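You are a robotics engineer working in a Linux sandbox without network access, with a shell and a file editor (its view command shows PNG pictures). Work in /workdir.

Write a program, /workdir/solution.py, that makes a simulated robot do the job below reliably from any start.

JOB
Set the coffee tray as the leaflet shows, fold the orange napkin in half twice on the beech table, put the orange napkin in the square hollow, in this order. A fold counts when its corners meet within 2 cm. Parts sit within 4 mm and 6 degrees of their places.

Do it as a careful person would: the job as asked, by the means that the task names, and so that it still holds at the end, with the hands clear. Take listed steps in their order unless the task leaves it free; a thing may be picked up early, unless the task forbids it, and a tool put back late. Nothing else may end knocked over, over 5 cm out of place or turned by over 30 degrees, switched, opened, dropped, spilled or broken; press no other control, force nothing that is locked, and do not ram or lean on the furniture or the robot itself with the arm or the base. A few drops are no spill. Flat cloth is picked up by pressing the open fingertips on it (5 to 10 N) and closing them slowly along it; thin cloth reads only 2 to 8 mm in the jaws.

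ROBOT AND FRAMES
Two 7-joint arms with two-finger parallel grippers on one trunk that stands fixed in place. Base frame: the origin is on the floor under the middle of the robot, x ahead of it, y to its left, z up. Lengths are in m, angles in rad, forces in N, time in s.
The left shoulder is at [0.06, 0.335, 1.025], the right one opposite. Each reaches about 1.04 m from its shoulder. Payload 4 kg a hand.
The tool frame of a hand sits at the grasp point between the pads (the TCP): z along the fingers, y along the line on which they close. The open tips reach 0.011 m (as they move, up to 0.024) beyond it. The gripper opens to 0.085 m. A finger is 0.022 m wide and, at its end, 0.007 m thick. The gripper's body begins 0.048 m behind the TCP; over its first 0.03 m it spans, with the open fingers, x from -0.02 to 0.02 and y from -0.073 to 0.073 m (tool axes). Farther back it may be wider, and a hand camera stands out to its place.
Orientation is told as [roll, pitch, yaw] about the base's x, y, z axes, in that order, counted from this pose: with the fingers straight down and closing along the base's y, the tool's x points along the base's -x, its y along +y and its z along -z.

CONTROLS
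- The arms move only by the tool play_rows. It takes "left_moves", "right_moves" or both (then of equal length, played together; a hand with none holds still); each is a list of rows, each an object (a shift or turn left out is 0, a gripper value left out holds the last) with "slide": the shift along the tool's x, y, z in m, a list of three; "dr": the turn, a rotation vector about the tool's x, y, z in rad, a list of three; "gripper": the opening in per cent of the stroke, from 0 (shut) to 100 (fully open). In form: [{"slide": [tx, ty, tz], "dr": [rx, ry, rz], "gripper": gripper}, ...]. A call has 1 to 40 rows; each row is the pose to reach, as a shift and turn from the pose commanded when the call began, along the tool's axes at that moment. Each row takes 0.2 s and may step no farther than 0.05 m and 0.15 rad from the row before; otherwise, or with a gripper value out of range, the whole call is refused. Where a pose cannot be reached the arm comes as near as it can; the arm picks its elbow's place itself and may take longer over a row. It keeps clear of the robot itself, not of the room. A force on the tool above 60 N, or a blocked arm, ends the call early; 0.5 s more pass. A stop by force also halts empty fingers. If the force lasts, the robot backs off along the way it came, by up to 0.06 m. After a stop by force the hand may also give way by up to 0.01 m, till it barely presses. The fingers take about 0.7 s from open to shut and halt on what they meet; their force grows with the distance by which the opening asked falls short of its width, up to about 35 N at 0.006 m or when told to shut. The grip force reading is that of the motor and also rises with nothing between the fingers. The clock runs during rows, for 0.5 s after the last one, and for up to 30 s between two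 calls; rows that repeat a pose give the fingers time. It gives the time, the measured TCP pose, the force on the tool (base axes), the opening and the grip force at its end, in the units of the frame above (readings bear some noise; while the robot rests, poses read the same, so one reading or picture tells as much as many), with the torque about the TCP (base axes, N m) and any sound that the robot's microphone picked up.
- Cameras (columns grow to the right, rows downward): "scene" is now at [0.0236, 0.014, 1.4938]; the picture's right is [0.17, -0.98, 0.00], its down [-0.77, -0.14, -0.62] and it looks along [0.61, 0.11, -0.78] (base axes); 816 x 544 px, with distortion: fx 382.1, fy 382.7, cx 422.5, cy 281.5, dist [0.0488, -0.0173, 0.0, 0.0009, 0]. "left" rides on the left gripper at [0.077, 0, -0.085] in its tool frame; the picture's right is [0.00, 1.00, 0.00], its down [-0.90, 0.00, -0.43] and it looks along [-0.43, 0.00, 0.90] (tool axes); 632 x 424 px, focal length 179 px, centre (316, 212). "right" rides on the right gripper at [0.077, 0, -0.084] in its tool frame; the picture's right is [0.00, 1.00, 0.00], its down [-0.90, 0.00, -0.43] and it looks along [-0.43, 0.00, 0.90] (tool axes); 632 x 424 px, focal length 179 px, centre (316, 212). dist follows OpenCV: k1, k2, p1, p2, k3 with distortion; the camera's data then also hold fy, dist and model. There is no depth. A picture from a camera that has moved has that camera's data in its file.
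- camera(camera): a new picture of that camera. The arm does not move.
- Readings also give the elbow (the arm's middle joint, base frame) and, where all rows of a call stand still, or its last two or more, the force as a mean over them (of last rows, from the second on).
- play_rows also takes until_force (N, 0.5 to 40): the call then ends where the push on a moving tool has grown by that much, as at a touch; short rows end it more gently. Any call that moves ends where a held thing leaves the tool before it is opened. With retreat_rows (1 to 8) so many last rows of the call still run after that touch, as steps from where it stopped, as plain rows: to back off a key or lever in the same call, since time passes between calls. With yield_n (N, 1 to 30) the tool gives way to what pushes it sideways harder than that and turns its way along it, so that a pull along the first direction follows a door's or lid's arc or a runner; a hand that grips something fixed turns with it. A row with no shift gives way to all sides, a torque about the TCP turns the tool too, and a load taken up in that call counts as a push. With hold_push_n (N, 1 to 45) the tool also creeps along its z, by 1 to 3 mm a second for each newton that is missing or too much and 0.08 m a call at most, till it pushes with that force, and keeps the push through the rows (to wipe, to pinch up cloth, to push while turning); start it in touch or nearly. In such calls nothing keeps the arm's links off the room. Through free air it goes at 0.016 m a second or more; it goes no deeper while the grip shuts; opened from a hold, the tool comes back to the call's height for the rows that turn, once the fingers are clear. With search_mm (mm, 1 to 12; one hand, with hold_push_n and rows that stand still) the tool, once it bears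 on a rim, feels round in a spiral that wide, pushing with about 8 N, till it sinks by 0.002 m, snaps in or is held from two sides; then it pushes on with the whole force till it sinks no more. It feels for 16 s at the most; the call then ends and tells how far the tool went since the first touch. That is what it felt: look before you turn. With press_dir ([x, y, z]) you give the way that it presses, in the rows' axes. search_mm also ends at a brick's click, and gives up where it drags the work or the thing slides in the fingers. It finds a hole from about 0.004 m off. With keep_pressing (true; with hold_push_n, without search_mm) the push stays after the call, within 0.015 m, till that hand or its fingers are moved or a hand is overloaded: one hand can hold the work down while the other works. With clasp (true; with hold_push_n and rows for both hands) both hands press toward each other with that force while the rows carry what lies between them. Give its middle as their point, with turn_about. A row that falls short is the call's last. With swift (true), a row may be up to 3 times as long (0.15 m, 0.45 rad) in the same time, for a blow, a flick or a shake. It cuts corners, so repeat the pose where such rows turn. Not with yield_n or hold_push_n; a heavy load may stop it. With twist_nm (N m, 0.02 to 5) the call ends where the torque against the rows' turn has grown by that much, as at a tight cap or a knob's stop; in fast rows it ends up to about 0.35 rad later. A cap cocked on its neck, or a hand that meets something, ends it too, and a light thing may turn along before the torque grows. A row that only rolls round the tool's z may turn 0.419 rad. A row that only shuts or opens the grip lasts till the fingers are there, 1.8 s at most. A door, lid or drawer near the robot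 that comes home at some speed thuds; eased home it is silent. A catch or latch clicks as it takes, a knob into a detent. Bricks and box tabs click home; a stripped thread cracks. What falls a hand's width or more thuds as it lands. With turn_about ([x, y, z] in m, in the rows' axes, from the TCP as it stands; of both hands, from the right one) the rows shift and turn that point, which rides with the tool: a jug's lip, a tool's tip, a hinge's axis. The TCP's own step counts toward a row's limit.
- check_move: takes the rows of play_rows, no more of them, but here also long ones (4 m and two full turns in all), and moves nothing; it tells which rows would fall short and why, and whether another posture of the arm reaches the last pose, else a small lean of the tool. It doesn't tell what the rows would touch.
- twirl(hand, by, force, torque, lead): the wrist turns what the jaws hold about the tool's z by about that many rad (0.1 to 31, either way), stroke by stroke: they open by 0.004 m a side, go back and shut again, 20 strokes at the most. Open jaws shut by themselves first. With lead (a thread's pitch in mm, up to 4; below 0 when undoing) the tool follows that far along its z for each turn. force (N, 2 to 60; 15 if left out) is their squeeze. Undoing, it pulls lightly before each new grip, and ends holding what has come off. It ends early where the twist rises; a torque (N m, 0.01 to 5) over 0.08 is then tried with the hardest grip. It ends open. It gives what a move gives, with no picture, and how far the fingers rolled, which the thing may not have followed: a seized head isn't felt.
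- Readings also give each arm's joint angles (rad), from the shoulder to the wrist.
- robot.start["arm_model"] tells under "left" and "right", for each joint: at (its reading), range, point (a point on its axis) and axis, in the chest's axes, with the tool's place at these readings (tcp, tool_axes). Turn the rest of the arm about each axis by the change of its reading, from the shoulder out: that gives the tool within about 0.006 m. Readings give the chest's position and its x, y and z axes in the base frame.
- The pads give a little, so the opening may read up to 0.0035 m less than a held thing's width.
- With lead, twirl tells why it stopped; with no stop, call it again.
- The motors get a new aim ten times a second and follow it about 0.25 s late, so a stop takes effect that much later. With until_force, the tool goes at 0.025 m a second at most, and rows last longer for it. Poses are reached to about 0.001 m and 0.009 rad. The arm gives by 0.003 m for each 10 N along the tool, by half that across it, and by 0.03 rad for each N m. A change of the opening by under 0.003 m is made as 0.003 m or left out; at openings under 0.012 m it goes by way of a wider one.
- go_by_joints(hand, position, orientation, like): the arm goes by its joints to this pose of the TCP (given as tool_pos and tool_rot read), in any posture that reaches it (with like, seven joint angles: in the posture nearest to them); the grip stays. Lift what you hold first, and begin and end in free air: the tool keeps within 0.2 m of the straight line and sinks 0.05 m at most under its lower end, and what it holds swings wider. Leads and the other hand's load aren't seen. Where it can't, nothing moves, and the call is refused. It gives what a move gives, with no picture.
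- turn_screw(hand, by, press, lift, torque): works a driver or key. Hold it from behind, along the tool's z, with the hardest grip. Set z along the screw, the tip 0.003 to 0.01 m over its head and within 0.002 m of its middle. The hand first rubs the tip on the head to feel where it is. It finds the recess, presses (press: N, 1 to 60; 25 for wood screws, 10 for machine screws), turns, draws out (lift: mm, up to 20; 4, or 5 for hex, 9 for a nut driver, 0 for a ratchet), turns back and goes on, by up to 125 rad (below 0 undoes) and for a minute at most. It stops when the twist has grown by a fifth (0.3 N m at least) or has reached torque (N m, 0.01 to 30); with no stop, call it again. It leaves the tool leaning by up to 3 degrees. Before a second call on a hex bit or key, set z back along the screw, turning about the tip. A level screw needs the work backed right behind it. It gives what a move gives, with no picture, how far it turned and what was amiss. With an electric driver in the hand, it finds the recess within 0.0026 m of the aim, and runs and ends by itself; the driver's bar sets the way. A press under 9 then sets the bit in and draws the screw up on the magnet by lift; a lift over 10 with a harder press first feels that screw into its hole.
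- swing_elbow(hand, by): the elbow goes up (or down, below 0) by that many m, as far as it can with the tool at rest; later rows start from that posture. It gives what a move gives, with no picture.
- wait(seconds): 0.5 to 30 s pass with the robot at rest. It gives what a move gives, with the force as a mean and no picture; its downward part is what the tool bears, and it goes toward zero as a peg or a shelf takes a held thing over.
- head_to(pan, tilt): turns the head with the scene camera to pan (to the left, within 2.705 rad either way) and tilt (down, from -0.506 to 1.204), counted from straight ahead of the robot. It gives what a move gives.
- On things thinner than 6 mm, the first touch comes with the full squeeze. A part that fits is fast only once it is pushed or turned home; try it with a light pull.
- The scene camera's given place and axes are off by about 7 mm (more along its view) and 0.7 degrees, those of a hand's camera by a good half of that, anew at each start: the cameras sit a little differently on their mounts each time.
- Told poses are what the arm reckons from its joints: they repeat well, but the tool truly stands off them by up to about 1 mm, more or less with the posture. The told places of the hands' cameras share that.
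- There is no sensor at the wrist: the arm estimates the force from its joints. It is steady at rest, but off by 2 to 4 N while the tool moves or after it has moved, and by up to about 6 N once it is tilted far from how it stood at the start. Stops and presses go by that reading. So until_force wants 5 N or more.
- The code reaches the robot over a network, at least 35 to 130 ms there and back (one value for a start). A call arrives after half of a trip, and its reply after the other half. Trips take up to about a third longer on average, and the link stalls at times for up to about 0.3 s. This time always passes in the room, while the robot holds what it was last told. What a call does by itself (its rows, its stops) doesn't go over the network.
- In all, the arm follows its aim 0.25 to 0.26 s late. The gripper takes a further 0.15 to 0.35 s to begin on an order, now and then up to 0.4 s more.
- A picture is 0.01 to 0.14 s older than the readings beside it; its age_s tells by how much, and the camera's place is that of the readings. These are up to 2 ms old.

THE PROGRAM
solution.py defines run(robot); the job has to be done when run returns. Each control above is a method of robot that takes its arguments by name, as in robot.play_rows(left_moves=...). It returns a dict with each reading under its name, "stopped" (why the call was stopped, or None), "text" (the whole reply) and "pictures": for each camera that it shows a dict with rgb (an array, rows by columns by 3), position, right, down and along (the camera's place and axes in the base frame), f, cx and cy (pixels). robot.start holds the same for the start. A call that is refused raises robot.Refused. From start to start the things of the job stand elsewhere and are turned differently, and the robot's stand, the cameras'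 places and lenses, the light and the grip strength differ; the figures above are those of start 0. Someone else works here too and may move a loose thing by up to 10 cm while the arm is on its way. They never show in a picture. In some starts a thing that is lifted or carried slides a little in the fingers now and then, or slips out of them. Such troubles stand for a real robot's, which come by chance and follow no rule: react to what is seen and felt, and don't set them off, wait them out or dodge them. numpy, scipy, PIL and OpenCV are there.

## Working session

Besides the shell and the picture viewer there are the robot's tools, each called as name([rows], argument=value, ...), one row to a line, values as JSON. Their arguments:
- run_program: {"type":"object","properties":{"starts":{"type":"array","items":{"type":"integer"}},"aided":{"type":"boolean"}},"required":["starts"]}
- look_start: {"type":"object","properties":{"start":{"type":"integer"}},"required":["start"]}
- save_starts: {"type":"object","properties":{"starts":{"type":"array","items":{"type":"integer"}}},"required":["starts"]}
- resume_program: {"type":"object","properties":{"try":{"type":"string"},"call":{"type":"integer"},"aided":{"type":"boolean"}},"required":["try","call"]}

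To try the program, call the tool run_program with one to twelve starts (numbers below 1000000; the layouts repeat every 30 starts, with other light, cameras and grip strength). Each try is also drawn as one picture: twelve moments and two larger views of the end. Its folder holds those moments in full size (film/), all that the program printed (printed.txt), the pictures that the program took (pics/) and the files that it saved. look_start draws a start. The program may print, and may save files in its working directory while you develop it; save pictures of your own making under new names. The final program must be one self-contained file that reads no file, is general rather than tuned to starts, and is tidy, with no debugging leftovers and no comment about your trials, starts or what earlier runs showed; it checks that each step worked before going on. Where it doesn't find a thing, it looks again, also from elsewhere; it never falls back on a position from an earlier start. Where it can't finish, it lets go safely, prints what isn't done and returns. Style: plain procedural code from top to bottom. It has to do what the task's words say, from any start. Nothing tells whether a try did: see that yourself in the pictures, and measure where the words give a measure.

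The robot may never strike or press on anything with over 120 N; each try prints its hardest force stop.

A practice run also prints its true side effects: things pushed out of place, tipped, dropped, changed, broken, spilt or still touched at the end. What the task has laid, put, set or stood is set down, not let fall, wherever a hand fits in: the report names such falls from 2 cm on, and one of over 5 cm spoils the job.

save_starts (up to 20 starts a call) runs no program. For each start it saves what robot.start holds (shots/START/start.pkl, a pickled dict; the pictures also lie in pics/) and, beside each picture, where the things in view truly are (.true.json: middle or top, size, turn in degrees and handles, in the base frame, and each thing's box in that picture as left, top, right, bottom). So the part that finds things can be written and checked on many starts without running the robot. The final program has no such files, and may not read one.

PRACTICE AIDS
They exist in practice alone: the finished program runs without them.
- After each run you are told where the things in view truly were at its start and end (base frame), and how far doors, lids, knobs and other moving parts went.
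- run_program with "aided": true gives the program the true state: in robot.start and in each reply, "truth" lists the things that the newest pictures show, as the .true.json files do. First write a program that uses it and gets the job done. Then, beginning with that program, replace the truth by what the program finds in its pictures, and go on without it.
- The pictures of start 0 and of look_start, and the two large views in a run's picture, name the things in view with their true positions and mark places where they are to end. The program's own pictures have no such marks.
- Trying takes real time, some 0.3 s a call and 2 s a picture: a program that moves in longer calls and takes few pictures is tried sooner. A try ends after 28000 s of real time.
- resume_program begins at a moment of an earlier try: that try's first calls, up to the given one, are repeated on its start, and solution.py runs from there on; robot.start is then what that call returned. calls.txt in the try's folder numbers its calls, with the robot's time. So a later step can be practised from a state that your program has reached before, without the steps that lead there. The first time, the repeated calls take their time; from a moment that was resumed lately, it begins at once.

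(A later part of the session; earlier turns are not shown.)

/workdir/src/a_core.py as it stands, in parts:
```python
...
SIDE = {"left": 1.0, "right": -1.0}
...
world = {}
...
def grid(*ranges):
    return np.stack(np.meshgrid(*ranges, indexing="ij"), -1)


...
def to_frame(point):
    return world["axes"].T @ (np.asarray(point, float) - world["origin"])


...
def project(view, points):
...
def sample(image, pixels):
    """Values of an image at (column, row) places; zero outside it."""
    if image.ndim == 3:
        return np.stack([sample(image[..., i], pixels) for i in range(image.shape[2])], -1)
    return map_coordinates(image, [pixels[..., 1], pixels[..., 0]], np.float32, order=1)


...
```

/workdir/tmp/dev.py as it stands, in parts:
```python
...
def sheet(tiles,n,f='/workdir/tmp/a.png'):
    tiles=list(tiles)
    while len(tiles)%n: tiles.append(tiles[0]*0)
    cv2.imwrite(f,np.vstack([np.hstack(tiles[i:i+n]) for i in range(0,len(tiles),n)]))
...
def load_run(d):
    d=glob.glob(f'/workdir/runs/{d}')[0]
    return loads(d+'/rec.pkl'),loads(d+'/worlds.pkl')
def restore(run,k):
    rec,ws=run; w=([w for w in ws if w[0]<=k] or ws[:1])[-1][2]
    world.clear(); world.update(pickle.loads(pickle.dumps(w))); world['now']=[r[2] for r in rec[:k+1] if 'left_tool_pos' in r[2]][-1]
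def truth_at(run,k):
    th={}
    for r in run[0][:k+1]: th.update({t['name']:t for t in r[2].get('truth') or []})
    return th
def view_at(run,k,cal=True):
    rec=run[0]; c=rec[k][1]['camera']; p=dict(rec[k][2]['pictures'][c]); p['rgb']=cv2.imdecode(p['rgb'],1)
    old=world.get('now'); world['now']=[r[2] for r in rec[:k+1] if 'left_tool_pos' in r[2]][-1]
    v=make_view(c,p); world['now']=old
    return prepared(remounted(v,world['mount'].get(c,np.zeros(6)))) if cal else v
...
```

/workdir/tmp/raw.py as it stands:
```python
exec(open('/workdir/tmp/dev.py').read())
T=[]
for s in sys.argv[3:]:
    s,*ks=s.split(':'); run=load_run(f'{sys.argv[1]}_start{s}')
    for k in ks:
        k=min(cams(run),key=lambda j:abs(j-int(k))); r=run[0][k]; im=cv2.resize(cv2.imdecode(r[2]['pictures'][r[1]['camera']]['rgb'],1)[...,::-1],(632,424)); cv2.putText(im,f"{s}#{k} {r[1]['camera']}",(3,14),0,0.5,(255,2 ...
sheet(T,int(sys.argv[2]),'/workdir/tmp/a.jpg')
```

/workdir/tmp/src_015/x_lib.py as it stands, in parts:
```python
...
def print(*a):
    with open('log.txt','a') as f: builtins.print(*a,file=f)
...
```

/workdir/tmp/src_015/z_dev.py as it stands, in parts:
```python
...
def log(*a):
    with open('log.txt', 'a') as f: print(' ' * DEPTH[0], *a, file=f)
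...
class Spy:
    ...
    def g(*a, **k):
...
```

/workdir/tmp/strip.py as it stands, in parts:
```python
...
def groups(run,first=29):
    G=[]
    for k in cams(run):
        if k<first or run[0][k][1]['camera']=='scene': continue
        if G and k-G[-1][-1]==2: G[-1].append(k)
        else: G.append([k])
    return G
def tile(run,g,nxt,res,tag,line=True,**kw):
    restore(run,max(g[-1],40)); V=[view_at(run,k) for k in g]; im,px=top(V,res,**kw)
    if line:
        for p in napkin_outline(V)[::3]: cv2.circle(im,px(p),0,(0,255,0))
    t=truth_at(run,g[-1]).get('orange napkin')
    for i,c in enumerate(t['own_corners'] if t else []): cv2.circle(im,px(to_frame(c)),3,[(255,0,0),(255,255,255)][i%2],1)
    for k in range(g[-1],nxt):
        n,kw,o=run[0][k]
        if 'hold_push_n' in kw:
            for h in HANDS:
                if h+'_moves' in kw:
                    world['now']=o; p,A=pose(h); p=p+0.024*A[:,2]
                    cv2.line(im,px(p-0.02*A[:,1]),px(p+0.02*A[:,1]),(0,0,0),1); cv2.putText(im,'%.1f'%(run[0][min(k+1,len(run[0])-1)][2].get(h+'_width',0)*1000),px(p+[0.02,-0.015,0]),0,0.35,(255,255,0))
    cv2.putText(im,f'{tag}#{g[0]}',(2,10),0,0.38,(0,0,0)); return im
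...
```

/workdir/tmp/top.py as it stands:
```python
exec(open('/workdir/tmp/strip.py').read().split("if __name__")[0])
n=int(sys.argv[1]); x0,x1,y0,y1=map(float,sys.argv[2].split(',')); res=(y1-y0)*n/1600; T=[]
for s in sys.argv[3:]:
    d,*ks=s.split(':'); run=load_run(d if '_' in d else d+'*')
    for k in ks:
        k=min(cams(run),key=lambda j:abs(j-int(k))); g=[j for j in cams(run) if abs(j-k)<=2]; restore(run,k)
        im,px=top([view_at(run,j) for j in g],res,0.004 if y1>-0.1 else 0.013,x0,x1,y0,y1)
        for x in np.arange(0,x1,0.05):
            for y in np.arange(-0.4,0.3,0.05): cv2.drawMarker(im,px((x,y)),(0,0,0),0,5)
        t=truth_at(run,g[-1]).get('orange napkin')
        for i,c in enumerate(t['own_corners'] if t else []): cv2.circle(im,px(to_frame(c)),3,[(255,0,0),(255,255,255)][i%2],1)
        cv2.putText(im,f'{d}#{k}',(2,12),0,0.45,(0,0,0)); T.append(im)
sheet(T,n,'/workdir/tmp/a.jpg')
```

View /workdir/tmp/a.jpg

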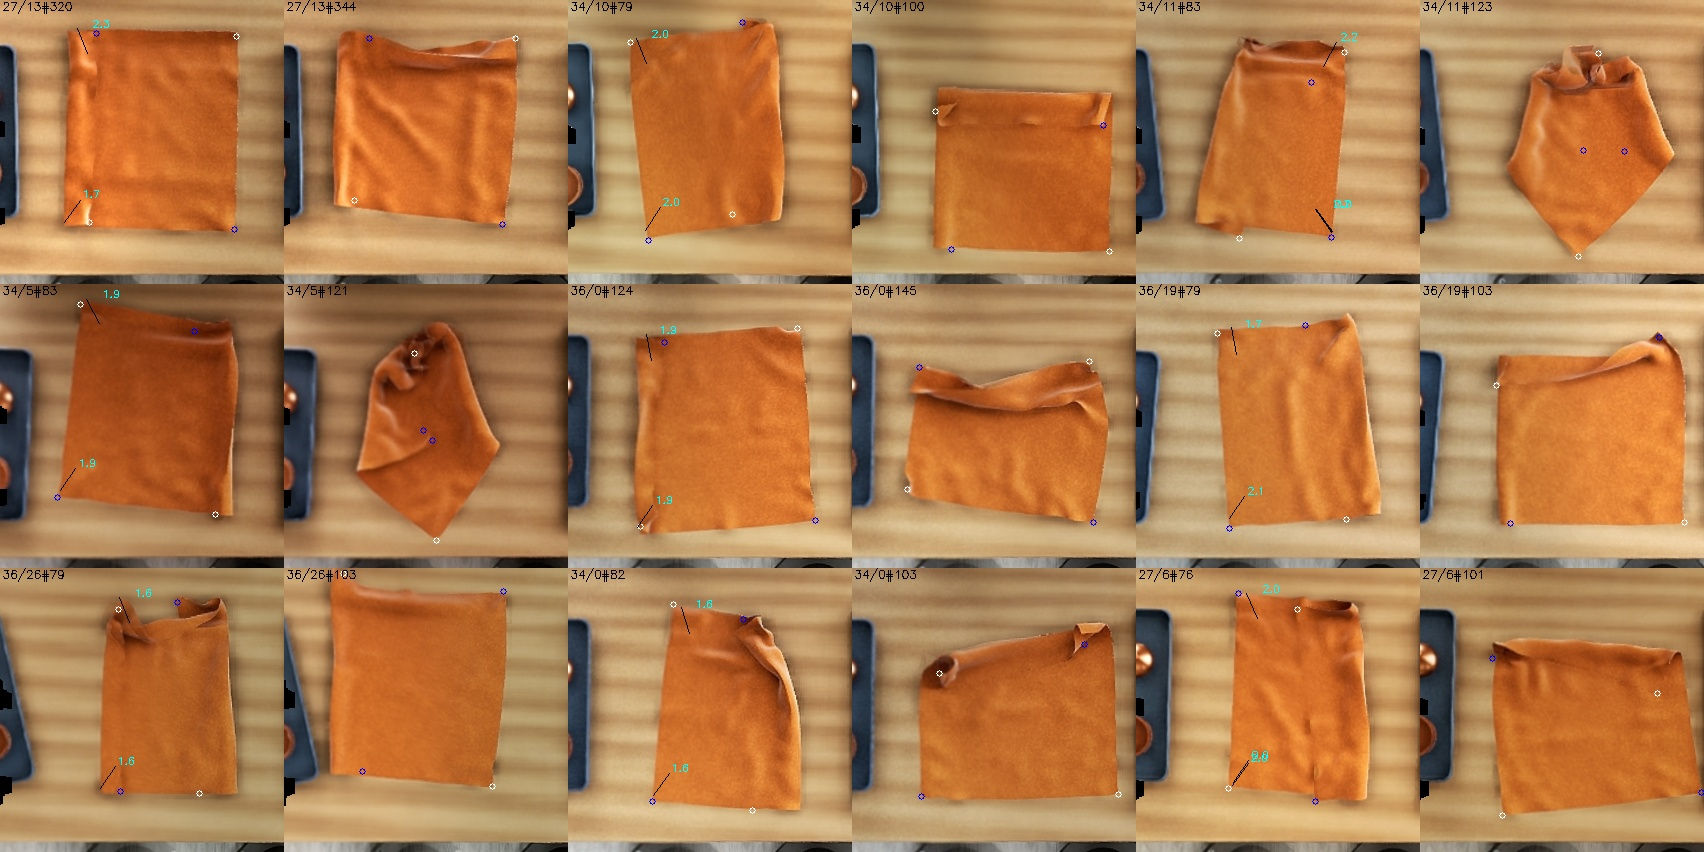

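```bash
cd /workdir; cat > tmp/fe.py <<'E'
# true corners at the steps of each fold
import sys,glob,re,ast,numpy as np
for d in sorted(glob.glob(f'/workdir/runs/{sys.argv[1]}_start*'),key=lambda d:int(d.split('start')[-1])):
    if sys.argv[3:] and d.split('start')[-1] not in sys.argv[3:]: continue
    L=[l.strip() for l in open(d+'/log.txt')]; C=None; on=False
    for i,l in enumerate(L):
        if l.startswith('TRUE napkin'): C=np.array(ast.literal_eval(l[12:l.index(']]')+2]))
        if l.startswith('> fold_in_half'): q=l.split('>, ')[1][0]; on=q in sys.argv[2]
        if l.startswith('> put_napkin'): q='p'; on=q in sys.argv[2]
        if not on: continue
        f=lambda a:str(np.array(a).round().astype(int).tolist()).replace(' ','')
        if l.startswith('> take_side'):
            a=ast.literal_eval(l[12:]); o=np.argsort(C[:,0]); H=sorted(o[:2],key=lambda j:-C[j,1]); T=sorted(o[2:],key=lambda j:-C[j,1])
            print(d.split('/')[-1],'fold',q,'seen',f(np.array(a[:2])[:,:2]*1000),'true',f(C[H]),end=' '); w=[]
        if l.startswith('< clamp'): w.append(re.findall(r' w([\d.]+)',[x for x in L[i-3:i] if x[0]=='#'][-1])[0])
        if l.startswith('< take_side'): print('clamped',f(C[H]),'wR,L',*w)
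        if l.startswith('RESULT trail'): print('    ',l[7:],'true',f(C[T]))
        if l.startswith('> let_slide'): print('     low held',f(C[H]),'trail',f(C[T]),end=' ')
        if l.startswith('RESULT fold') or l.startswith('RESULT put'): print('end',f(C[H]),f(C[T])); on=False
E
python3 tmp/fe.py 036 01
```

```text
036_start0 fold 0 seen [[22,148],[20,-144]] true [[23,147,1],[24,-146,1]] clamped [[-4,142,0],[-23,-141,7]] wR,L 1.6 1.6
     trail [17.  6.] 0.087 294 true [[26,147,10],[11,-140,1]]
end [[56,152,4],[12,-133,2]] [[25,146,10],[10,-140,1]]
036_start0 fold 1 seen [[22,79],[8,-60]] true [[15,-28,4],[19,-58,9]] clamped [[-23,-24,-6],[-18,-61,1]] wR,L 2.6 0.0
036_start1 fold 0 seen [[22,128],[40,-164]] true [[20,128,1],[38,-161,1]] clamped [[-8,131,3],[-10,-159,4]] wR,L 1.7 1.7
     trail [11. -1.] 0.086 295 true [[7,145,1],[9,-141,12]]
     trail [40.  1.] 0.08 295 true [[37,146,1],[38,-140,12]]
end [[67,155,2],[46,-134,9]] [[34,147,1],[38,-142,9]]
036_start1 fold 1 seen [[26,80],[7,-81]] true [[9,-50,3],[11,-83,1]] clamped [[-30,-43,1],[-25,-76,7]] wR,L 1.7 2.1
     trail [ 24. -13.] -0.144 173 true [[20,-44,1],[38,-97,1]]
end [[113,31,10],[29,-92,9]] [[18,-45,1],[32,-99,1]]
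036_start5 fold 0 seen [[31,147],[27,-141]] true [[29,148,1],[27,-141,1]] clamped [[-11,149,3],[-19,-142,6]] wR,L 1.5 1.5
     trail [  9. -13.] 0.066 297 true [[-5,130,-26],[-1,-165,-19]]
     trail [ 26. -16.] 0.134 299 true [[9,129,1],[19,-166,1]]
end [[53,135,1],[13,-155,5]] [[17,130,1],[-3,-166,-2]]
036_start5 fold 1 seen [[26,78],[12,-82]] true [[9,-47,1],[14,-82,1]] clamped [[-22,-45,-1],[-15,-80,4]] wR,L 1.5 1.9
     trail [-3. -4.] 0.076 180 true [[-21,-27,-21],[-22,-93,-7]]
     trail [14. -7.] -0.043 180 true [[7,-32,3],[16,-95,8]]
end [[45,-52,3],[24,-88,3]] [[6,-33,3],[15,-96,4]]
036_start6 fold 0 seen [[21,136],[28,-161]] true [[23,136,1],[25,-159,2]] clamped [[-5,128,1],[-4,-155,2]] wR,L 2.0 1.6
     trail [  7. -22.] 0.043 296 true [[-13,111,4],[-6,-171,-5]]
     trail [ 46. -22.] 0.053 299 true [[36,110,2],[44,-170,1]]
end [[72,127,8],[55,-161,3]] [[43,111,2],[30,-172,1]]
036_start6 fold 1 seen [[25,76],[9,-74]] true [[11,-49,9],[25,-80,1]] clamped [[-28,-46,4],[-13,-80,5]] wR,L 1.6 2.0
     trail [ 6. -7.] 0.048 151 true [[17,-74,2],[3,-78,6]]
     trail [32. -5.] 0.094 151 true [[41,-73,2],[26,-78,6]]
end [[33,-50,7],[38,-86,7]] [[38,-77,1],[20,-84,5]]
036_start8 fold 0 seen [[17,130],[23,-155]] true [[14,131,1],[24,-158,6]] clamped [[-30,120,7],[-23,-156,7]] wR,L 1.8 1.8
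     trail [35. -6.] 0.048 290 true [[41,139,10],[28,-148,5]]
end [[37,136,10],[31,-149,7]] [[37,141,9],[26,-149,4]]
036_start8 fold 1 seen [[19,66],[9,-80]] true [[12,-80,8],[17,-80,9]] clamped [[-23,-78,7],[-19,-77,7]] wR,L 2.4 2.1
     trail [89. 17.] 0.0 51 true [[268,-68,7],[269,-75,4]]
end [[-21,-80,-12],[-17,-76,-9]] [[268,-68,7],[269,-75,4]]
036_start10 fold 0 seen [[24,140],[28,-152]] true [[24,139,1],[33,-151,9]] clamped [[-19,137,6],[-17,-149,6]] wR,L 1.5 1.5
     trail [11. -8.] 0.151 281 true [[-1,132,7],[-8,-149,1]]
     trail [36. -4.] 0.172 286 true [[34,134,8],[23,-147,2]]
end [[63,146,7],[24,-138,10]] [[35,135,7],[7,-147,3]]
036_start10 fold 1 seen [[26,82],[8,-74]] true [[11,-47,4],[23,-68,1]] clamped [[-27,-45,6],[-7,-65,3]] wR,L 2.0 2.0
     trail [-14.  -9.] -0.138 164 true [[-19,23,5],[-12,-88,0]]
     trail [21. -7.] -0.017 164 true [[17,27,4],[22,-87,6]]
end [[86,94,6],[39,-77,6]] [[16,27,2],[21,-88,5]]
036_start11 fold 0 seen [[23,140],[38,-152]] true [[27,141,9],[49,-133,1]] clamped [[-4,141,6],[2,-137,1]] wR,L 0.0
036_start13 fold 0 seen [[32,147],[38,-141]] true [[35,144,3],[36,-137,1]] clamped [[-1,150,3],[-29,-130,8]] wR,L 1.7 1.7
     trail [ 23. -16.] -0.022 295 true [[16,113,16],[24,-163,4]]
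end [[42,132,7],[24,-153,9]] [[17,116,6],[14,-165,5]]
036_start13 fold 1 seen [[22,84],[15,-73]] true [[18,-47,8],[33,-72,7]] clamped [[-25,-45,4],[-1,-69,4]] wR,L 1.7 2.0
     trail [15. 15.] 0.082 156 true [[17,23,1],[8,-60,4]]
end [[104,109,5],[32,-55,10]] [[15,21,1],[8,-63,1]]
036_start14 fold 0 seen [[34,150],[32,-143]] true [[36,151,8],[31,-143,6]] clamped [[-1,148,0],[-3,-138,2]] wR,L 2.0 1.7
     trail [ 59. -43.] -0.003 255 true [[199,126,28],[228,-143,4]]
end [[45,140,1],[102,-132,16]] [[194,125,28],[227,-142,4]]
036_start14 fold 1 seen [[10,137],[28,-160]] true [[56,135,8],[84,-142,16]] clamped [[34,134,11],[48,-142,16]] wR,L 1.7 1.7
     trail [ 65. -19.] 0.013 296 true [[55,112,5],[67,-169,1]]
end [[135,128,7],[137,-160,20]] [[55,112,6],[45,-170,1]]
036_start19 fold 0 seen [[23,142],[19,-146]] true [[28,144,7],[22,-145,4]] clamped [[-21,135,6],[-16,-142,5]] wR,L 1.7 1.7
     trail [ 6. -5.] 0.048 275 true [[5,139,20],[-13,-141,-8]]
     trail [42. -4.] 0.101 276 true [[52,138,21],[30,-141,7]]
end [[54,141,27],[38,-141,8]] [[51,139,20],[28,-141,7]]
036_start19 fold 1 seen [[21,71],[12,-74]] true [[22,-70,27],[23,-73,19]] clamped [[-24,-68,7],[-24,-73,7]] wR,L 2.1 2.1
     trail [ 10. -11.] 0.029 150 true [[8,-69,1],[11,-85,1]]
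end [[11,-77,15],[7,-81,7]] [[-3,-69,1],[-2,-86,1]]
036_start22 fold 0 seen [[22,149],[20,-146]] true [[22,147,2],[23,-146,3]] clamped [[1,144,-7],[-23,-141,7]] wR,L 1.6 1.6
     trail [38.  4.] 0.017 290 true [[39,143,1],[34,-140,1]]
end [[66,146,2],[40,-140,10]] [[37,146,1],[30,-139,1]]
036_start22 fold 1 seen [[18,83],[9,-61]] true [[21,-28,2],[17,-57,1]] clamped [[-15,-21,2],[-18,-55,6]] wR,L 1.6 1.9
     trail [14. 12.] -0.051 161 true [[9,-2,1],[22,-54,16]]
end [[102,66,26],[15,-49,1]] [[8,-4,1],[22,-58,17]]
```

```bash
cd /workdir; cat > tmp/fe2.py <<'E'
import sys,glob,re,ast,numpy as np
for d in sorted(glob.glob(f'/workdir/runs/{sys.argv[1]}_start*'),key=lambda d:int(d.split('start')[-1])):
    L=[l.strip() for l in open(d+'/log.txt')]; C=None; on=False; S=None
    for i,l in enumerate(L):
        if l.startswith('TRUE napkin'): C=np.array(ast.literal_eval(l[12:l.index(']]')+2]))
        if l.startswith('> fold_in_half'): q=l.split('>, ')[1][0]; on=True; S=None
        if not on: continue
        if l.startswith('> take_side'): o=np.argsort(C[:,0]); H=sorted(o[:2],key=lambda j:-C[j,1]); T=sorted(o[2:],key=lambda j:-C[j,1])
        if l.startswith('RESULT trail'): S=[]
        if S is not None and re.match(r'#\d+ t',l): S.append(C.copy())
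        if l.startswith('< fold_in_half'):
            on=False
            if S: S=np.array(S+[C]); print(d.split('_')[-1],q,'trailL',S[:,T[0],0],'trailR',S[:,T[1],0],'heldL',S[1:,H[0],0],'heldR',S[1:,H[1],0])
E
python3 tmp/fe2.py 036; python3 tmp/top.py 4 -0.03,0.22,-0.2,0.2 036_start1:157 036_start10:230 036_start5:114 036_start19:238:290 036_start6:327 036_start0:243 036_start8:156
```

```text
start0 0 trailL [26 26 26 22 25 25] trailR [11 13 11  9 10 10] heldL [83 52 56 56 56] heldR [48 15 15 12 12]
start1 0 trailL [37 35 35 34 34 34] trailR [38 42 39 38 38 38] heldL [104  72  70  67  67] heldR [81 48 47 46 46]
start1 1 trailL [20 19 18 18 18 18] trailR [38 34 33 32 32 32] heldL [140 112 114 113 113] heldR [80 44 40 29 29]
start5 0 trailL [ 9 13 17 17 17 17] trailR [19 18 -2 -2 -3 -3] heldL [96 64 58 53 53] heldR [55 21 20 13 13]
start5 1 trailL [7 7 6 6 6 6] trailR [16 16 15 15 15 15] heldL [78 46 45 45 45] heldR [65 32 29 24 24]
start6 0 trailL [36 42 43 43 43 43] trailR [44 38 31 30 30 30] heldL [106  74  74  72  72] heldR [93 61 55 55 55]
start6 1 trailL [41 41 38 38 38 38] trailR [26 26 19 19 20 20] heldL [70 39 35 33 33] heldR [75 41 42 38 38]
start8 0 trailL [41 39 37 37 37 37] trailR [28 30 28 26 26 26] heldL [80 46 46 37 37] heldR [72 39 36 31 31]
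start8 1 trailL [268 268 268 268 268 268] trailR [269 269 269 269 269 269] heldL [ 23  38  43 -21 -21] heldR [ 27  42  48 -17 -17]
start10 0 trailL [34 34 35 35 35 35] trailR [23 23  7  7  7  7] heldL [101  69  66  63  63] heldR [63 30 31 24 24]
start10 1 trailL [17 17 17 16 16 16] trailR [22 22 21 21 21 21] heldL [123  93  92  86  86] heldR [76 44 42 39 39]
start13 0 trailL [16 23 17 17 17 17] trailR [24 16 15 15 14 14] heldL [75 43 42 42 42] heldR [68 33 34 24 24]
start13 1 trailL [17 17 15 15 15 15] trailR [8 8 7 8 8 8] heldL [136 103 104 104 104] heldR [66 34 32 32 32]
start14 0 trailL [199 194 193 194 194 194] trailR [228 228 228 227 227 227] heldL [46 47 49 45 45] heldR [ 52  59 102 102 102]
start14 1 trailL [55 62 55 55 55 55] trailR [67 63 45 45 45 45] heldL [152 135 136 135 135] heldR [167 135 137 137 137]
start19 0 trailL [52 52 52 52 51 51] trailR [30 30 28 28 28 28] heldL [100  66  72  54  54] heldR [75 41 43 38 38]
start19 1 trailL [ 8  7 -2 -2 -3 -3] trailR [11  9 -2 -1 -2 -2] heldL [52 18 17 11 11] heldR [51 17 14  7  7]
start22 0 trailL [39 39 38 37 37 37] trailR [34 34 34 29 30 30] heldL [91 67 66 66 66] heldR [80 44 44 40 40]
start22 1 trailL [9 9 8 8 8 8] trailR [22 22 22 22 22 22] heldL [130 101 104 102 102] heldR [63 31 27 15 15]
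```

View /workdir/tmp/a.jpg

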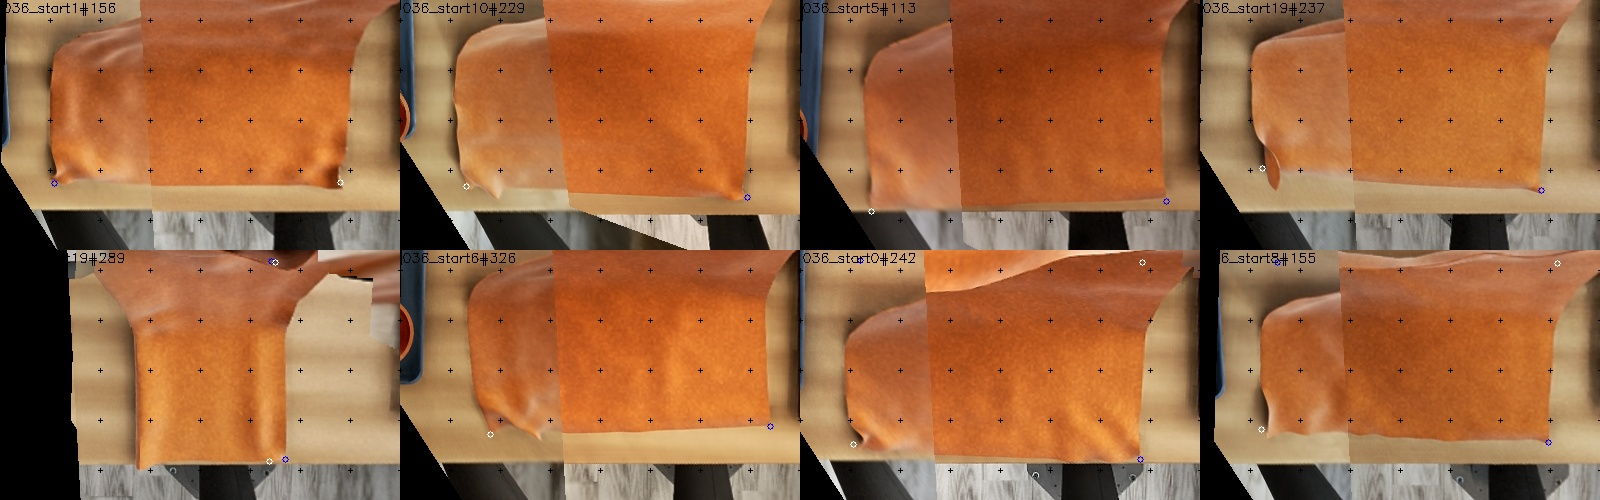

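```bash
cd /workdir; cat > tmp/fe3.py <<'E'
import sys,glob,re,ast,numpy as np
f=lambda a:str(np.array(a).round().astype(int).tolist()).replace(' ','')
for d in sorted(glob.glob(f'/workdir/runs/{sys.argv[1]}_start*'),key=lambda d:int(d.split('start')[-1])):
    L=[l.strip() for l in open(d+'/log.txt')]; C=None; on=False
    for i,l in enumerate(L):
        if l.startswith('TRUE napkin'): C=np.array(ast.literal_eval(l[12:l.index(']]')+2]))
        if l.startswith('> fold_in_half'): q=l.split('>, ')[1][0]
        if l.startswith('> put_napkin'): q='p'
        if l.startswith('> take_side'): o=np.argsort(C[:,0]); H=sorted(o[:2],key=lambda j:-C[j,1]); T=sorted(o[2:],key=lambda j:-C[j,1]); C0=C.copy()
        if l.startswith('> clamp (right') and q in sys.argv[2]: print(d.split('_')[-1],q,f(C0[H]),'->',f(C[H]),'far moved',f((C-C0)[T][:,:2]))
E
python3 tmp/fe3.py 036 01; python3 - <<'E'
import sys
exec(open('/workdir/tmp/strip.py').read().split("if __name__")[0])
T=[]
for s,k in ((1,157),(10,230),(5,114),(19,238)):
    run=load_run(f'036_start{s}'); G=groups(run); g=min(G,key=lambda g:abs(g[0]-k)); T.append(tile(run,g,g[-1],0.001,s,True,x0=-0.03,x1=0.22,y0=-0.2,y1=0.2))
sheet(T,4,'/workdir/tmp/a.jpg')
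E
```

```text
start0 0 [[23,147,1],[24,-146,1]] -> [[-4,146,-25],[-10,-144,-3]] far moved [[-45,3],[-44,2]]
start0 1 [[15,-28,4],[19,-58,9]] -> [[-22,-29,1],[-15,-56,8]] far moved [[-26,31],[-26,31]]
start1 0 [[20,128,1],[38,-161,1]] -> [[-7,132,0],[-8,-160,-2]] far moved [[-29,-17],[-46,-12]]
start1 1 [[9,-50,3],[11,-83,1]] -> [[-26,-44,-9],[-21,-81,-1]] far moved [[-8,36],[-5,36]]
start5 0 [[29,148,1],[27,-141,1]] -> [[-10,149,-3],[-17,-143,0]] far moved [[-38,-5],[-45,-4]]
start5 1 [[9,-47,1],[14,-82,1]] -> [[-19,-47,-6],[-14,-82,-1]] far moved [[-27,15],[-26,15]]
start6 0 [[23,136,1],[25,-159,2]] -> [[-7,133,-27],[-3,-158,-5]] far moved [[-48,-4],[-52,-7]]
start6 1 [[11,-49,9],[25,-80,1]] -> [[-26,-51,1],[-11,-80,3]] far moved [[-34,24],[-32,26]]
start8 0 [[14,131,1],[24,-158,6]] -> [[-13,131,-26],[-21,-157,-1]] far moved [[-45,-2],[-46,-3]]
start8 1 [[12,-80,8],[17,-80,9]] -> [[-23,-77,5],[-19,-77,6]] far moved [[-33,17],[-33,18]]
start10 0 [[24,139,1],[33,-151,9]] -> [[-15,137,-18],[-16,-150,1]] far moved [[-47,-4],[-49,-3]]
start10 1 [[11,-47,4],[23,-68,1]] -> [[-24,-47,0],[-7,-67,0]] far moved [[-34,26],[-32,27]]
start11 0 [[27,141,9],[49,-133,1]] -> [[-3,141,6],[10,-135,1]] far moved [[-30,-14],[-43,-13]]
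start13 0 [[35,144,3],[36,-137,1]] -> [[-1,150,3],[-25,-135,4]] far moved [[-37,-23],[-63,-21]]
start13 1 [[18,-47,8],[33,-72,7]] -> [[-25,-45,4],[-8,-72,7]] far moved [[-38,12],[-38,13]]
start14 0 [[36,151,8],[31,-143,6]] -> [[-11,149,-23],[-2,-141,-5]] far moved [[-59,1],[-59,0]]
start14 1 [[56,135,8],[84,-142,16]] -> [[34,134,11],[48,-142,16]] far moved [[-11,-15],[-37,-13]]
start19 0 [[28,144,7],[22,-145,4]] -> [[-19,141,-14],[-14,-145,0]] far moved [[-48,2],[-44,4]]
start19 1 [[22,-70,27],[23,-73,19]] -> [[-21,-69,16],[-20,-71,7]] far moved [[-23,26],[-22,25]]
start22 0 [[22,147,2],[23,-146,3]] -> [[-4,149,-15],[-22,-143,-1]] far moved [[-35,-7],[-44,-7]]
start22 1 [[21,-28,2],[17,-57,1]] -> [[-11,-23,-5],[-10,-57,-4]] far moved [[-34,15],[-33,16]]
```

View /workdir/tmp/a.jpg

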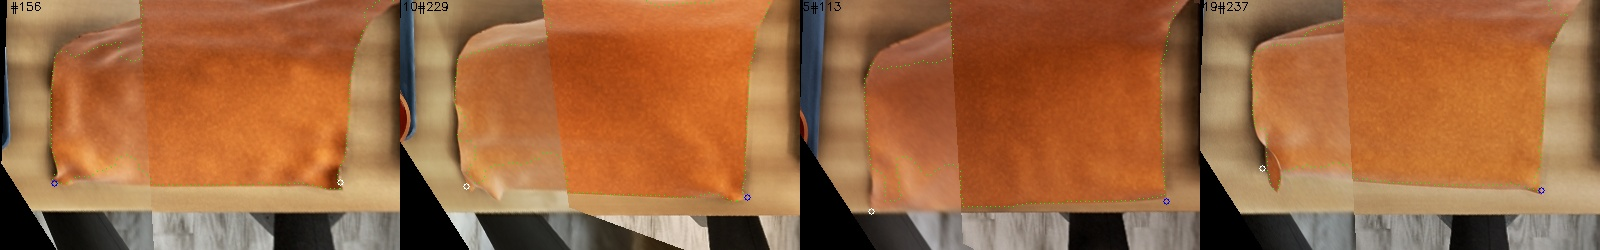

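```bash
cd /workdir; grep -n "TINTS" -A22 src/b_things.py | sed -n 1,80p; grep -n "def tint_map" -A16 src/b_things.py; grep -n "def table_grid" -A5 src/b_things.py; grep -n "def ground_height" -A14 src/b_things.py; grep -n "def find_heap" -A12 src/b_things.py
```

```text
17:TINTS = {"holder": ((0.35, 0.0, -1.5), (1.9, 0.75, 0.1)), "cup": ((-0.28, -0.4, -2.2), (-0.04, -0.07, 0.5)),
18-         "dome": ((0.14, -0.02, -0.55), (0.75, 0.45, 0.35)), "tumbler": ((-2.0, -0.5, -1.6), (-0.5, 0.3, 0.1)),
19-         "dish": ((0.05, 0.45, -1.5), (0.85, 1.9, 0.25)), "sweet": ((-0.08, -0.52, -0.5), (0.33, -0.17, 0.5)),
20-         "lid": ((-0.1, 0.33, -0.5), (0.24, 1.1, 0.4)), "blue tray": ((-0.65, -0.75, -1.6), (-0.24, -0.35, -0.1)),
21-         "tray": ((0.0, -0.25, -2.2), (0.35, 0.15, -0.35)), "napkin": ((0.22, 0.05, -0.6), (1.2, 1.0, 0.4)),
22-         "sheen": ((0.02, 0.17, 0.1), (1.2, 1.0, 0.7)), "table": ((-0.1, -0.13, -0.6), (0.15, 0.25, 0.5))}
23-
24-# The parts in the leaflet's order. Each is round: its section is given as (radius, height) in mm.
25-SECTIONS = {
26-    "holder": [(0, 0), (17, 0), (17, 9), (23.5, 10), (26.7, 19), (28.5, 38), (25.5, 38), (24, 14), (0, 14)],
27-    "cup": [(0, 0), (20.5, 0), (22.5, 3), (23.5, 42), (20.3, 42), (19.3, 3), (0, 3)],
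28-    "dome": [(0, 0), (18, 0), (18, 6), (24.8, 6), (23.5, 9.5), (20, 14.5), (14, 20), (5, 24), (3.5, 26), (6, 28.5),
29-             (7, 32), (6.5, 35.5), (3.5, 38), (0, 39)],
30-    "tumbler": [(0, 0), (21.3, 0), (25, 75), (22.5, 75), (19.5, 10.5), (0, 10.5)],
31-    "dish": [(0, 0), (25, 0), (25, 9), (27.5, 12), (29.4, 34), (26, 34), (21, 9), (0, 9)],
32-    "sweet": [(0, 0), (19, 0), (19.2, 14.5), (17.5, 16), (0, 16)],
33-    "lid": [(0, 0), (24, 0), (24, 6), (29.3, 7), (29, 8.5), (18, 11.5), (4, 14), (4, 22), (8, 24), (8, 30), (5, 32),
34-            (0, 32)]}
35-SECTIONS = {name: np.array(section) / 1000 for name, section in SECTIONS.items()}
36-# The tilts at which a part that has fallen over can come to rest.
37-LYING_TILTS = {"holder": (1.1, 1.5, np.pi), "cup": (1.55, np.pi), "dome": (2.15,), "tumbler": (1.52, np.pi),
38-               "dish": (1.48, np.pi), "sweet": (1.57,), "lid": (2.35,)}
39-# What a part sits in, how high over that thing's foot, and how far it sinks in.
--
72:    low, high = np.array(TINTS[name]) + world["table tint"][view["camera"]]
73-    pixels = project(view, points)
74-    seen = sample(view["free"], pixels)
75-    return seen * sample(cv2.inRange(view["tint"], low, high), pixels) / 255, seen
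76-
77-
78-def tint_map(views, name, points):
79-    """The share of the views that show the thing's tint at each point; steep views count most."""
80-    hits, total = 0.0, 1e-3
81-    for view in views:
82-        weight = unit(view["position"] - points)[..., 2] ** 4
83-        hit, seen = tinted(view, name, points)
84-        hits, total = hits + weight * hit, total + weight * seen
85-    return hits / total
86-
87-
88-def best_rectangle(evidence, points, size, angles, allowed=True):
89-    """The place of the rectangle that has most evidence inside and least around it, and its score."""
90-    step = points[1, 0, 0] - points[0, 0, 0]
91-    span = np.arange(-(half := int(np.linalg.norm(size) / 2 / step) + 6), half + 1) * step
92-    best = (-np.inf, None)
93-    for angle in angles:
94-        gap = outside_by((np.zeros(3), turn(angle * UP)), size, grid(span, span, [0.0])[:, :, 0]) / step
78:def tint_map(views, name, points):
79-    """The share of the views that show the thing's tint at each point; steep views count most."""
80-    hits, total = 0.0, 1e-3
81-    for view in views:
82-        weight = unit(view["position"] - points)[..., 2] ** 4
83-        hit, seen = tinted(view, name, points)
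84-        hits, total = hits + weight * hit, total + weight * seen
85-    return hits / total
86-
87-
88-def best_rectangle(evidence, points, size, angles, allowed=True):
89-    """The place of the rectangle that has most evidence inside and least around it, and its score."""
90-    step = points[1, 0, 0] - points[0, 0, 0]
91-    span = np.arange(-(half := int(np.linalg.norm(size) / 2 / step) + 6), half + 1) * step
92-    best = (-np.inf, None)
93-    for angle in angles:
94-        gap = outside_by((np.zeros(3), turn(angle * UP)), size, grid(span, span, [0.0])[:, :, 0]) / step
103:def table_grid(step, z):
104-    return grid(np.arange(-0.04, 0.5, step), np.arange(-0.62, 0.62, step), [z])[:, :, 0]
105-
106-
107-def set_frame(table, views=()):
108-    """Move the frame to the middle of the table's front edge, and the views with it."""
203:def ground_height(points):
204-    """The height of what a part would stand on at these points."""
205-    return np.select([outside_by(world["tray"], SQUARE_SIZE, points, SQUARE_MIDDLE) < 0,
206-                      outside_by(world["tray"], TRAY_SIZE, points) < 0,
207-                      outside_by(world["blue tray"], BLUE_TRAY_SIZE, points) < 0], [HOLLOW_FLOOR, TRAY_TOP, 0.004])
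208-
209-
210-def seat(name):
211-    base, height, _ = SEATS[name]
212-    return placed(world[base], at_height(HOLLOWS[name], height) if base == "tray" else height * UP)
213-
214-
215-def part_outline(name, eye, above=-1.0):
216-    """The rims and the sides of a part that show from the eye, as points and tangents."""
217-    section = SECTIONS[name]
194:def find_heap(views):
195-    """Note the room that the crumpled napkin takes."""
196-    points = table_grid(0.006, 0.02)
197-    mask = cv2.morphologyEx((tint_map(views, "napkin", points) > 0.4).astype(np.uint8), cv2.MORPH_OPEN, np.ones((3, 3)))
198-    count, labels, stats, _ = cv2.connectedComponentsWithStats(cv2.dilate(mask, np.ones((5, 5))))
199-    if count > 1:
200-        world["heap"] = points[labels == 1 + stats[1:, cv2.CC_STAT_AREA].argmax()] + 0.04 * UP
201-
202-
203-def ground_height(points):
204-    """The height of what a part would stand on at these points."""
205-    return np.select([outside_by(world["tray"], SQUARE_SIZE, points, SQUARE_MIDDLE) < 0,
206-                      outside_by(world["tray"], TRAY_SIZE, points) < 0,
```

```bash
cd /workdir; cat > tmp/t43.py <<'E'
exec(open('/workdir/tmp/strip.py').read().split("if __name__")[0])
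n=int(sys.argv[1]); res=0.42*n/1700; T=[]
for name in sorted(glob.glob(f'/workdir/runs/{sys.argv[2]}_start*'),key=lambda d:int(d.split('start')[-1])):
    name=name.split('/')[-1]; run=load_run(name); G=groups(run); I=[i for i,g in enumerate(G) if len(g)==2]
    for i in I[int(sys.argv[3]):int(sys.argv[4])]:
        im=tile(run,G[i],G[i+1][0],res,name[9:],False,x0=-0.01,x1=0.41,y0=-0.19,y1=0.23); T.append(im)
        for c in truth_at(run,G[i][-1])['orange napkin']['own_corners']:
            c=to_frame(c); cv2.putText(im,'%d'%round(c[2]*1000),(int((0.23-c[1])/res)+3,int((0.41-c[0])/res)+12),0,0.35,(0,0,0))
sheet(T,n,'/workdir/tmp/a.jpg')
E
python3 tmp/t43.py 9 036 0 3
```

```text
(no output)
```

View /workdir/tmp/a.jpg

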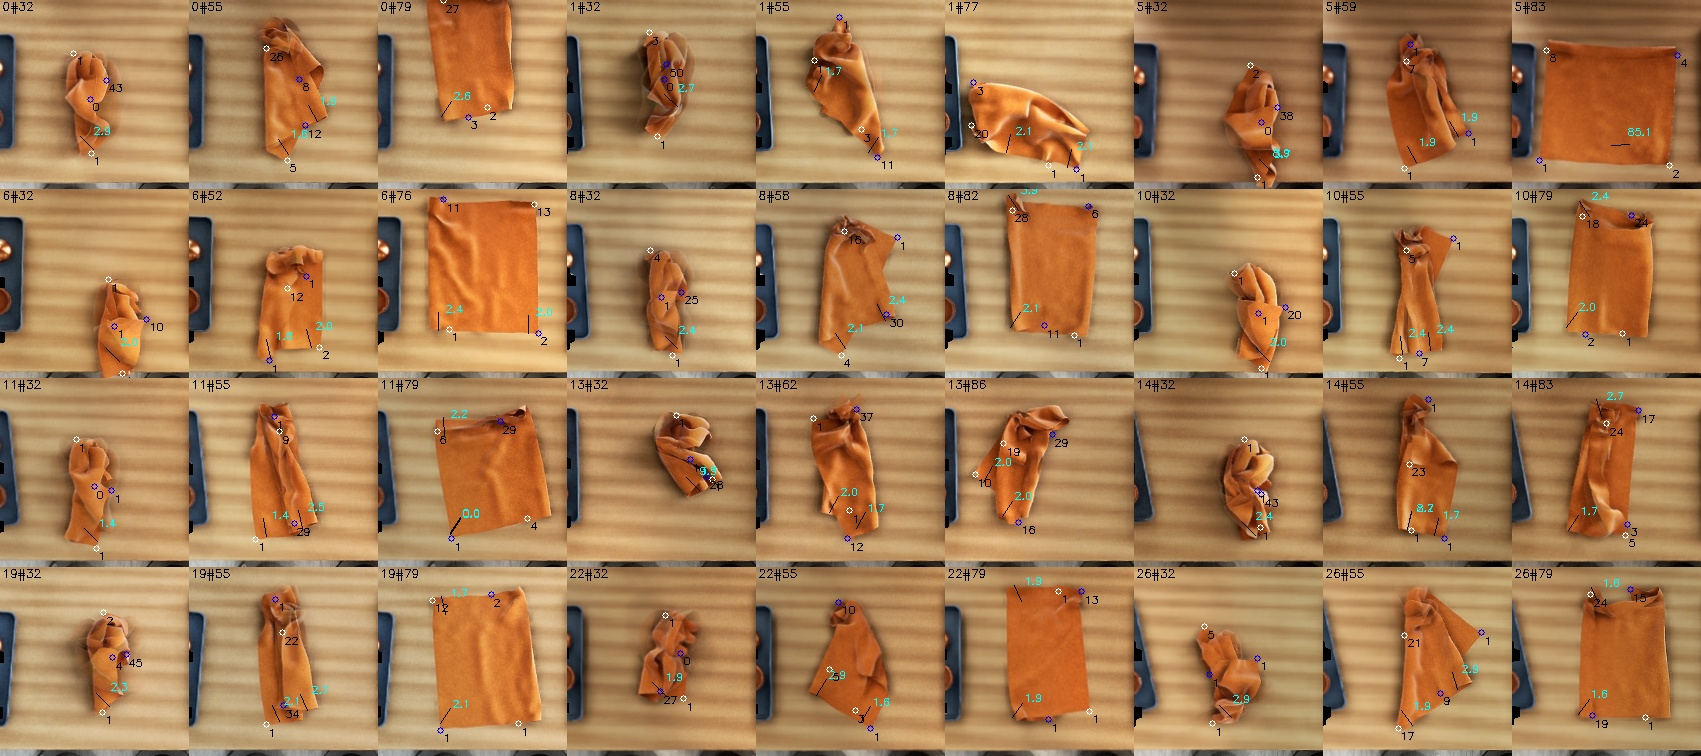

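```bash
cd /workdir; sed -n 60,72p src/b_things.py; python3 - <<'E'
import sys
exec(open('/workdir/tmp/strip.py').read().split("if __name__")[0])
for s,k in ((1,157),(10,230),(5,114),(19,238),(0,243),(6,327),(8,156),(13,136),(22,171)):
    run=load_run(f'036_start{s}'); G=groups(run); g=min(G,key=lambda g:abs(g[0]-k)); restore(run,g[-1])
    for j in g:
        v=view_at(run,j); ys=np.linspace(0.06,0.12,8) if v['camera']=='left' else np.linspace(-0.1,0.0,8)
        def med(xs,ys): return np.median(sample(v['tint'],project(v,grid(xs,ys,[0.0]).reshape(-1,3))),0)-world['table tint'][v['camera']]
        print(s,v['camera'][0],'napkin',med(np.linspace(0.055,0.075,5),ys).round(2),'table front',med([0.004,0.006],ys).round(2),'side',med(np.linspace(0.02,0.07,5),np.array([0.165,0.175,0.185])*SIDE[v['camera']]).round(2))
E
python3 tmp/raw.py 036 3 5:113:115 10:229 19:237:289:291
```

```text
def placed(place, points):
    return place[0] + points @ place[1].T


def outside_by(place, size, points, middle=np.zeros(3)):
    """How far points lie outside a rectangle; below zero within it."""
    return (np.abs((points - placed(place, middle)) @ place[1])[..., :2] - size / 2).max(-1)


def tinted(view, name, points):
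    """At each point: whether the view shows the thing's tint there, and whether it shows the point at all."""
    low, high = np.array(TINTS[name]) + world["table tint"][view["camera"]]
1 l napkin [0.27 0.21 0.13] table front [-0.06 -0.11 -0.25] side [0.02 0.03 0.03]
1 r napkin [0.38 0.43 0.06] table front [-0.01 -0.08 -0.27] side [ 0.04  0.04 -0.03]
10 l napkin [0.25 0.16 0.09] table front [-0.04 -0.08 -0.01] side [-0.02 -0.01  0.02]
10 r napkin [ 0.43  0.44 -0.11] table front [ 0.06  0.05 -0.15] side [ 0.04  0.03 -0.11]
5 l napkin [0.28 0.13 0.1 ] table front [ 0.   -0.08  0.01] side [-0.24 -0.33 -5.18]
5 r napkin [ 0.45  0.49 -0.06] table front [ 0.03 -0.04 -0.3 ] side [ 0.13  0.1  -0.17]
19 l napkin [0.29 0.27 0.05] table front [-0.04 -0.05 -0.07] side [ 0.01  0.02 -0.07]
19 r napkin [ 0.35  0.49 -0.06] table front [ 0.03  0.03 -0.18] side [ 0.02  0.03 -0.1 ]
0 l napkin [0.34 0.18 0.05] table front [-0.09 -0.18 -0.06] side [0.01 0.01 0.03]
0 r napkin [0.4  0.47 0.02] table front [ 0.05 -0.01 -0.15] side [ 0.01  0.01 -0.04]
6 l napkin [0.29 0.31 0.01] table front [-0.03 -0.05 -0.07] side [ 0.01  0.02 -0.1 ]
6 r napkin [0.37 0.45 0.06] table front [ 0.03 -0.   -0.05] side [0.06 0.04 0.03]
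8 l napkin [0.35 0.32 0.09] table front [-0.06 -0.08  0.12] side [-0.03 -0.01  0.02]
8 r napkin [ 0.48  0.5  -0.11] table front [ 0.05 -0.   -0.16] side [ 0.02  0.02 -0.02]
13 l napkin [ 0.38  0.25 -0.01] table front [-0.01 -0.07 -0.14] side [ 0.02  0.04 -0.04]
13 r napkin [ 0.43  0.5  -0.09] table front [ 0.04  0.01 -0.22] side [ 0.09  0.07 -0.17]
22 l napkin [ 0.38  0.21 -0.01] table front [-0.06 -0.14 -0.08] side [ 0.03  0.03 -0.03]
22 r napkin [ 0.5   0.53 -0.  ] table front [ 0.05 -0.02 -0.12] side [ 0.03 -0.01  0.  ]
```

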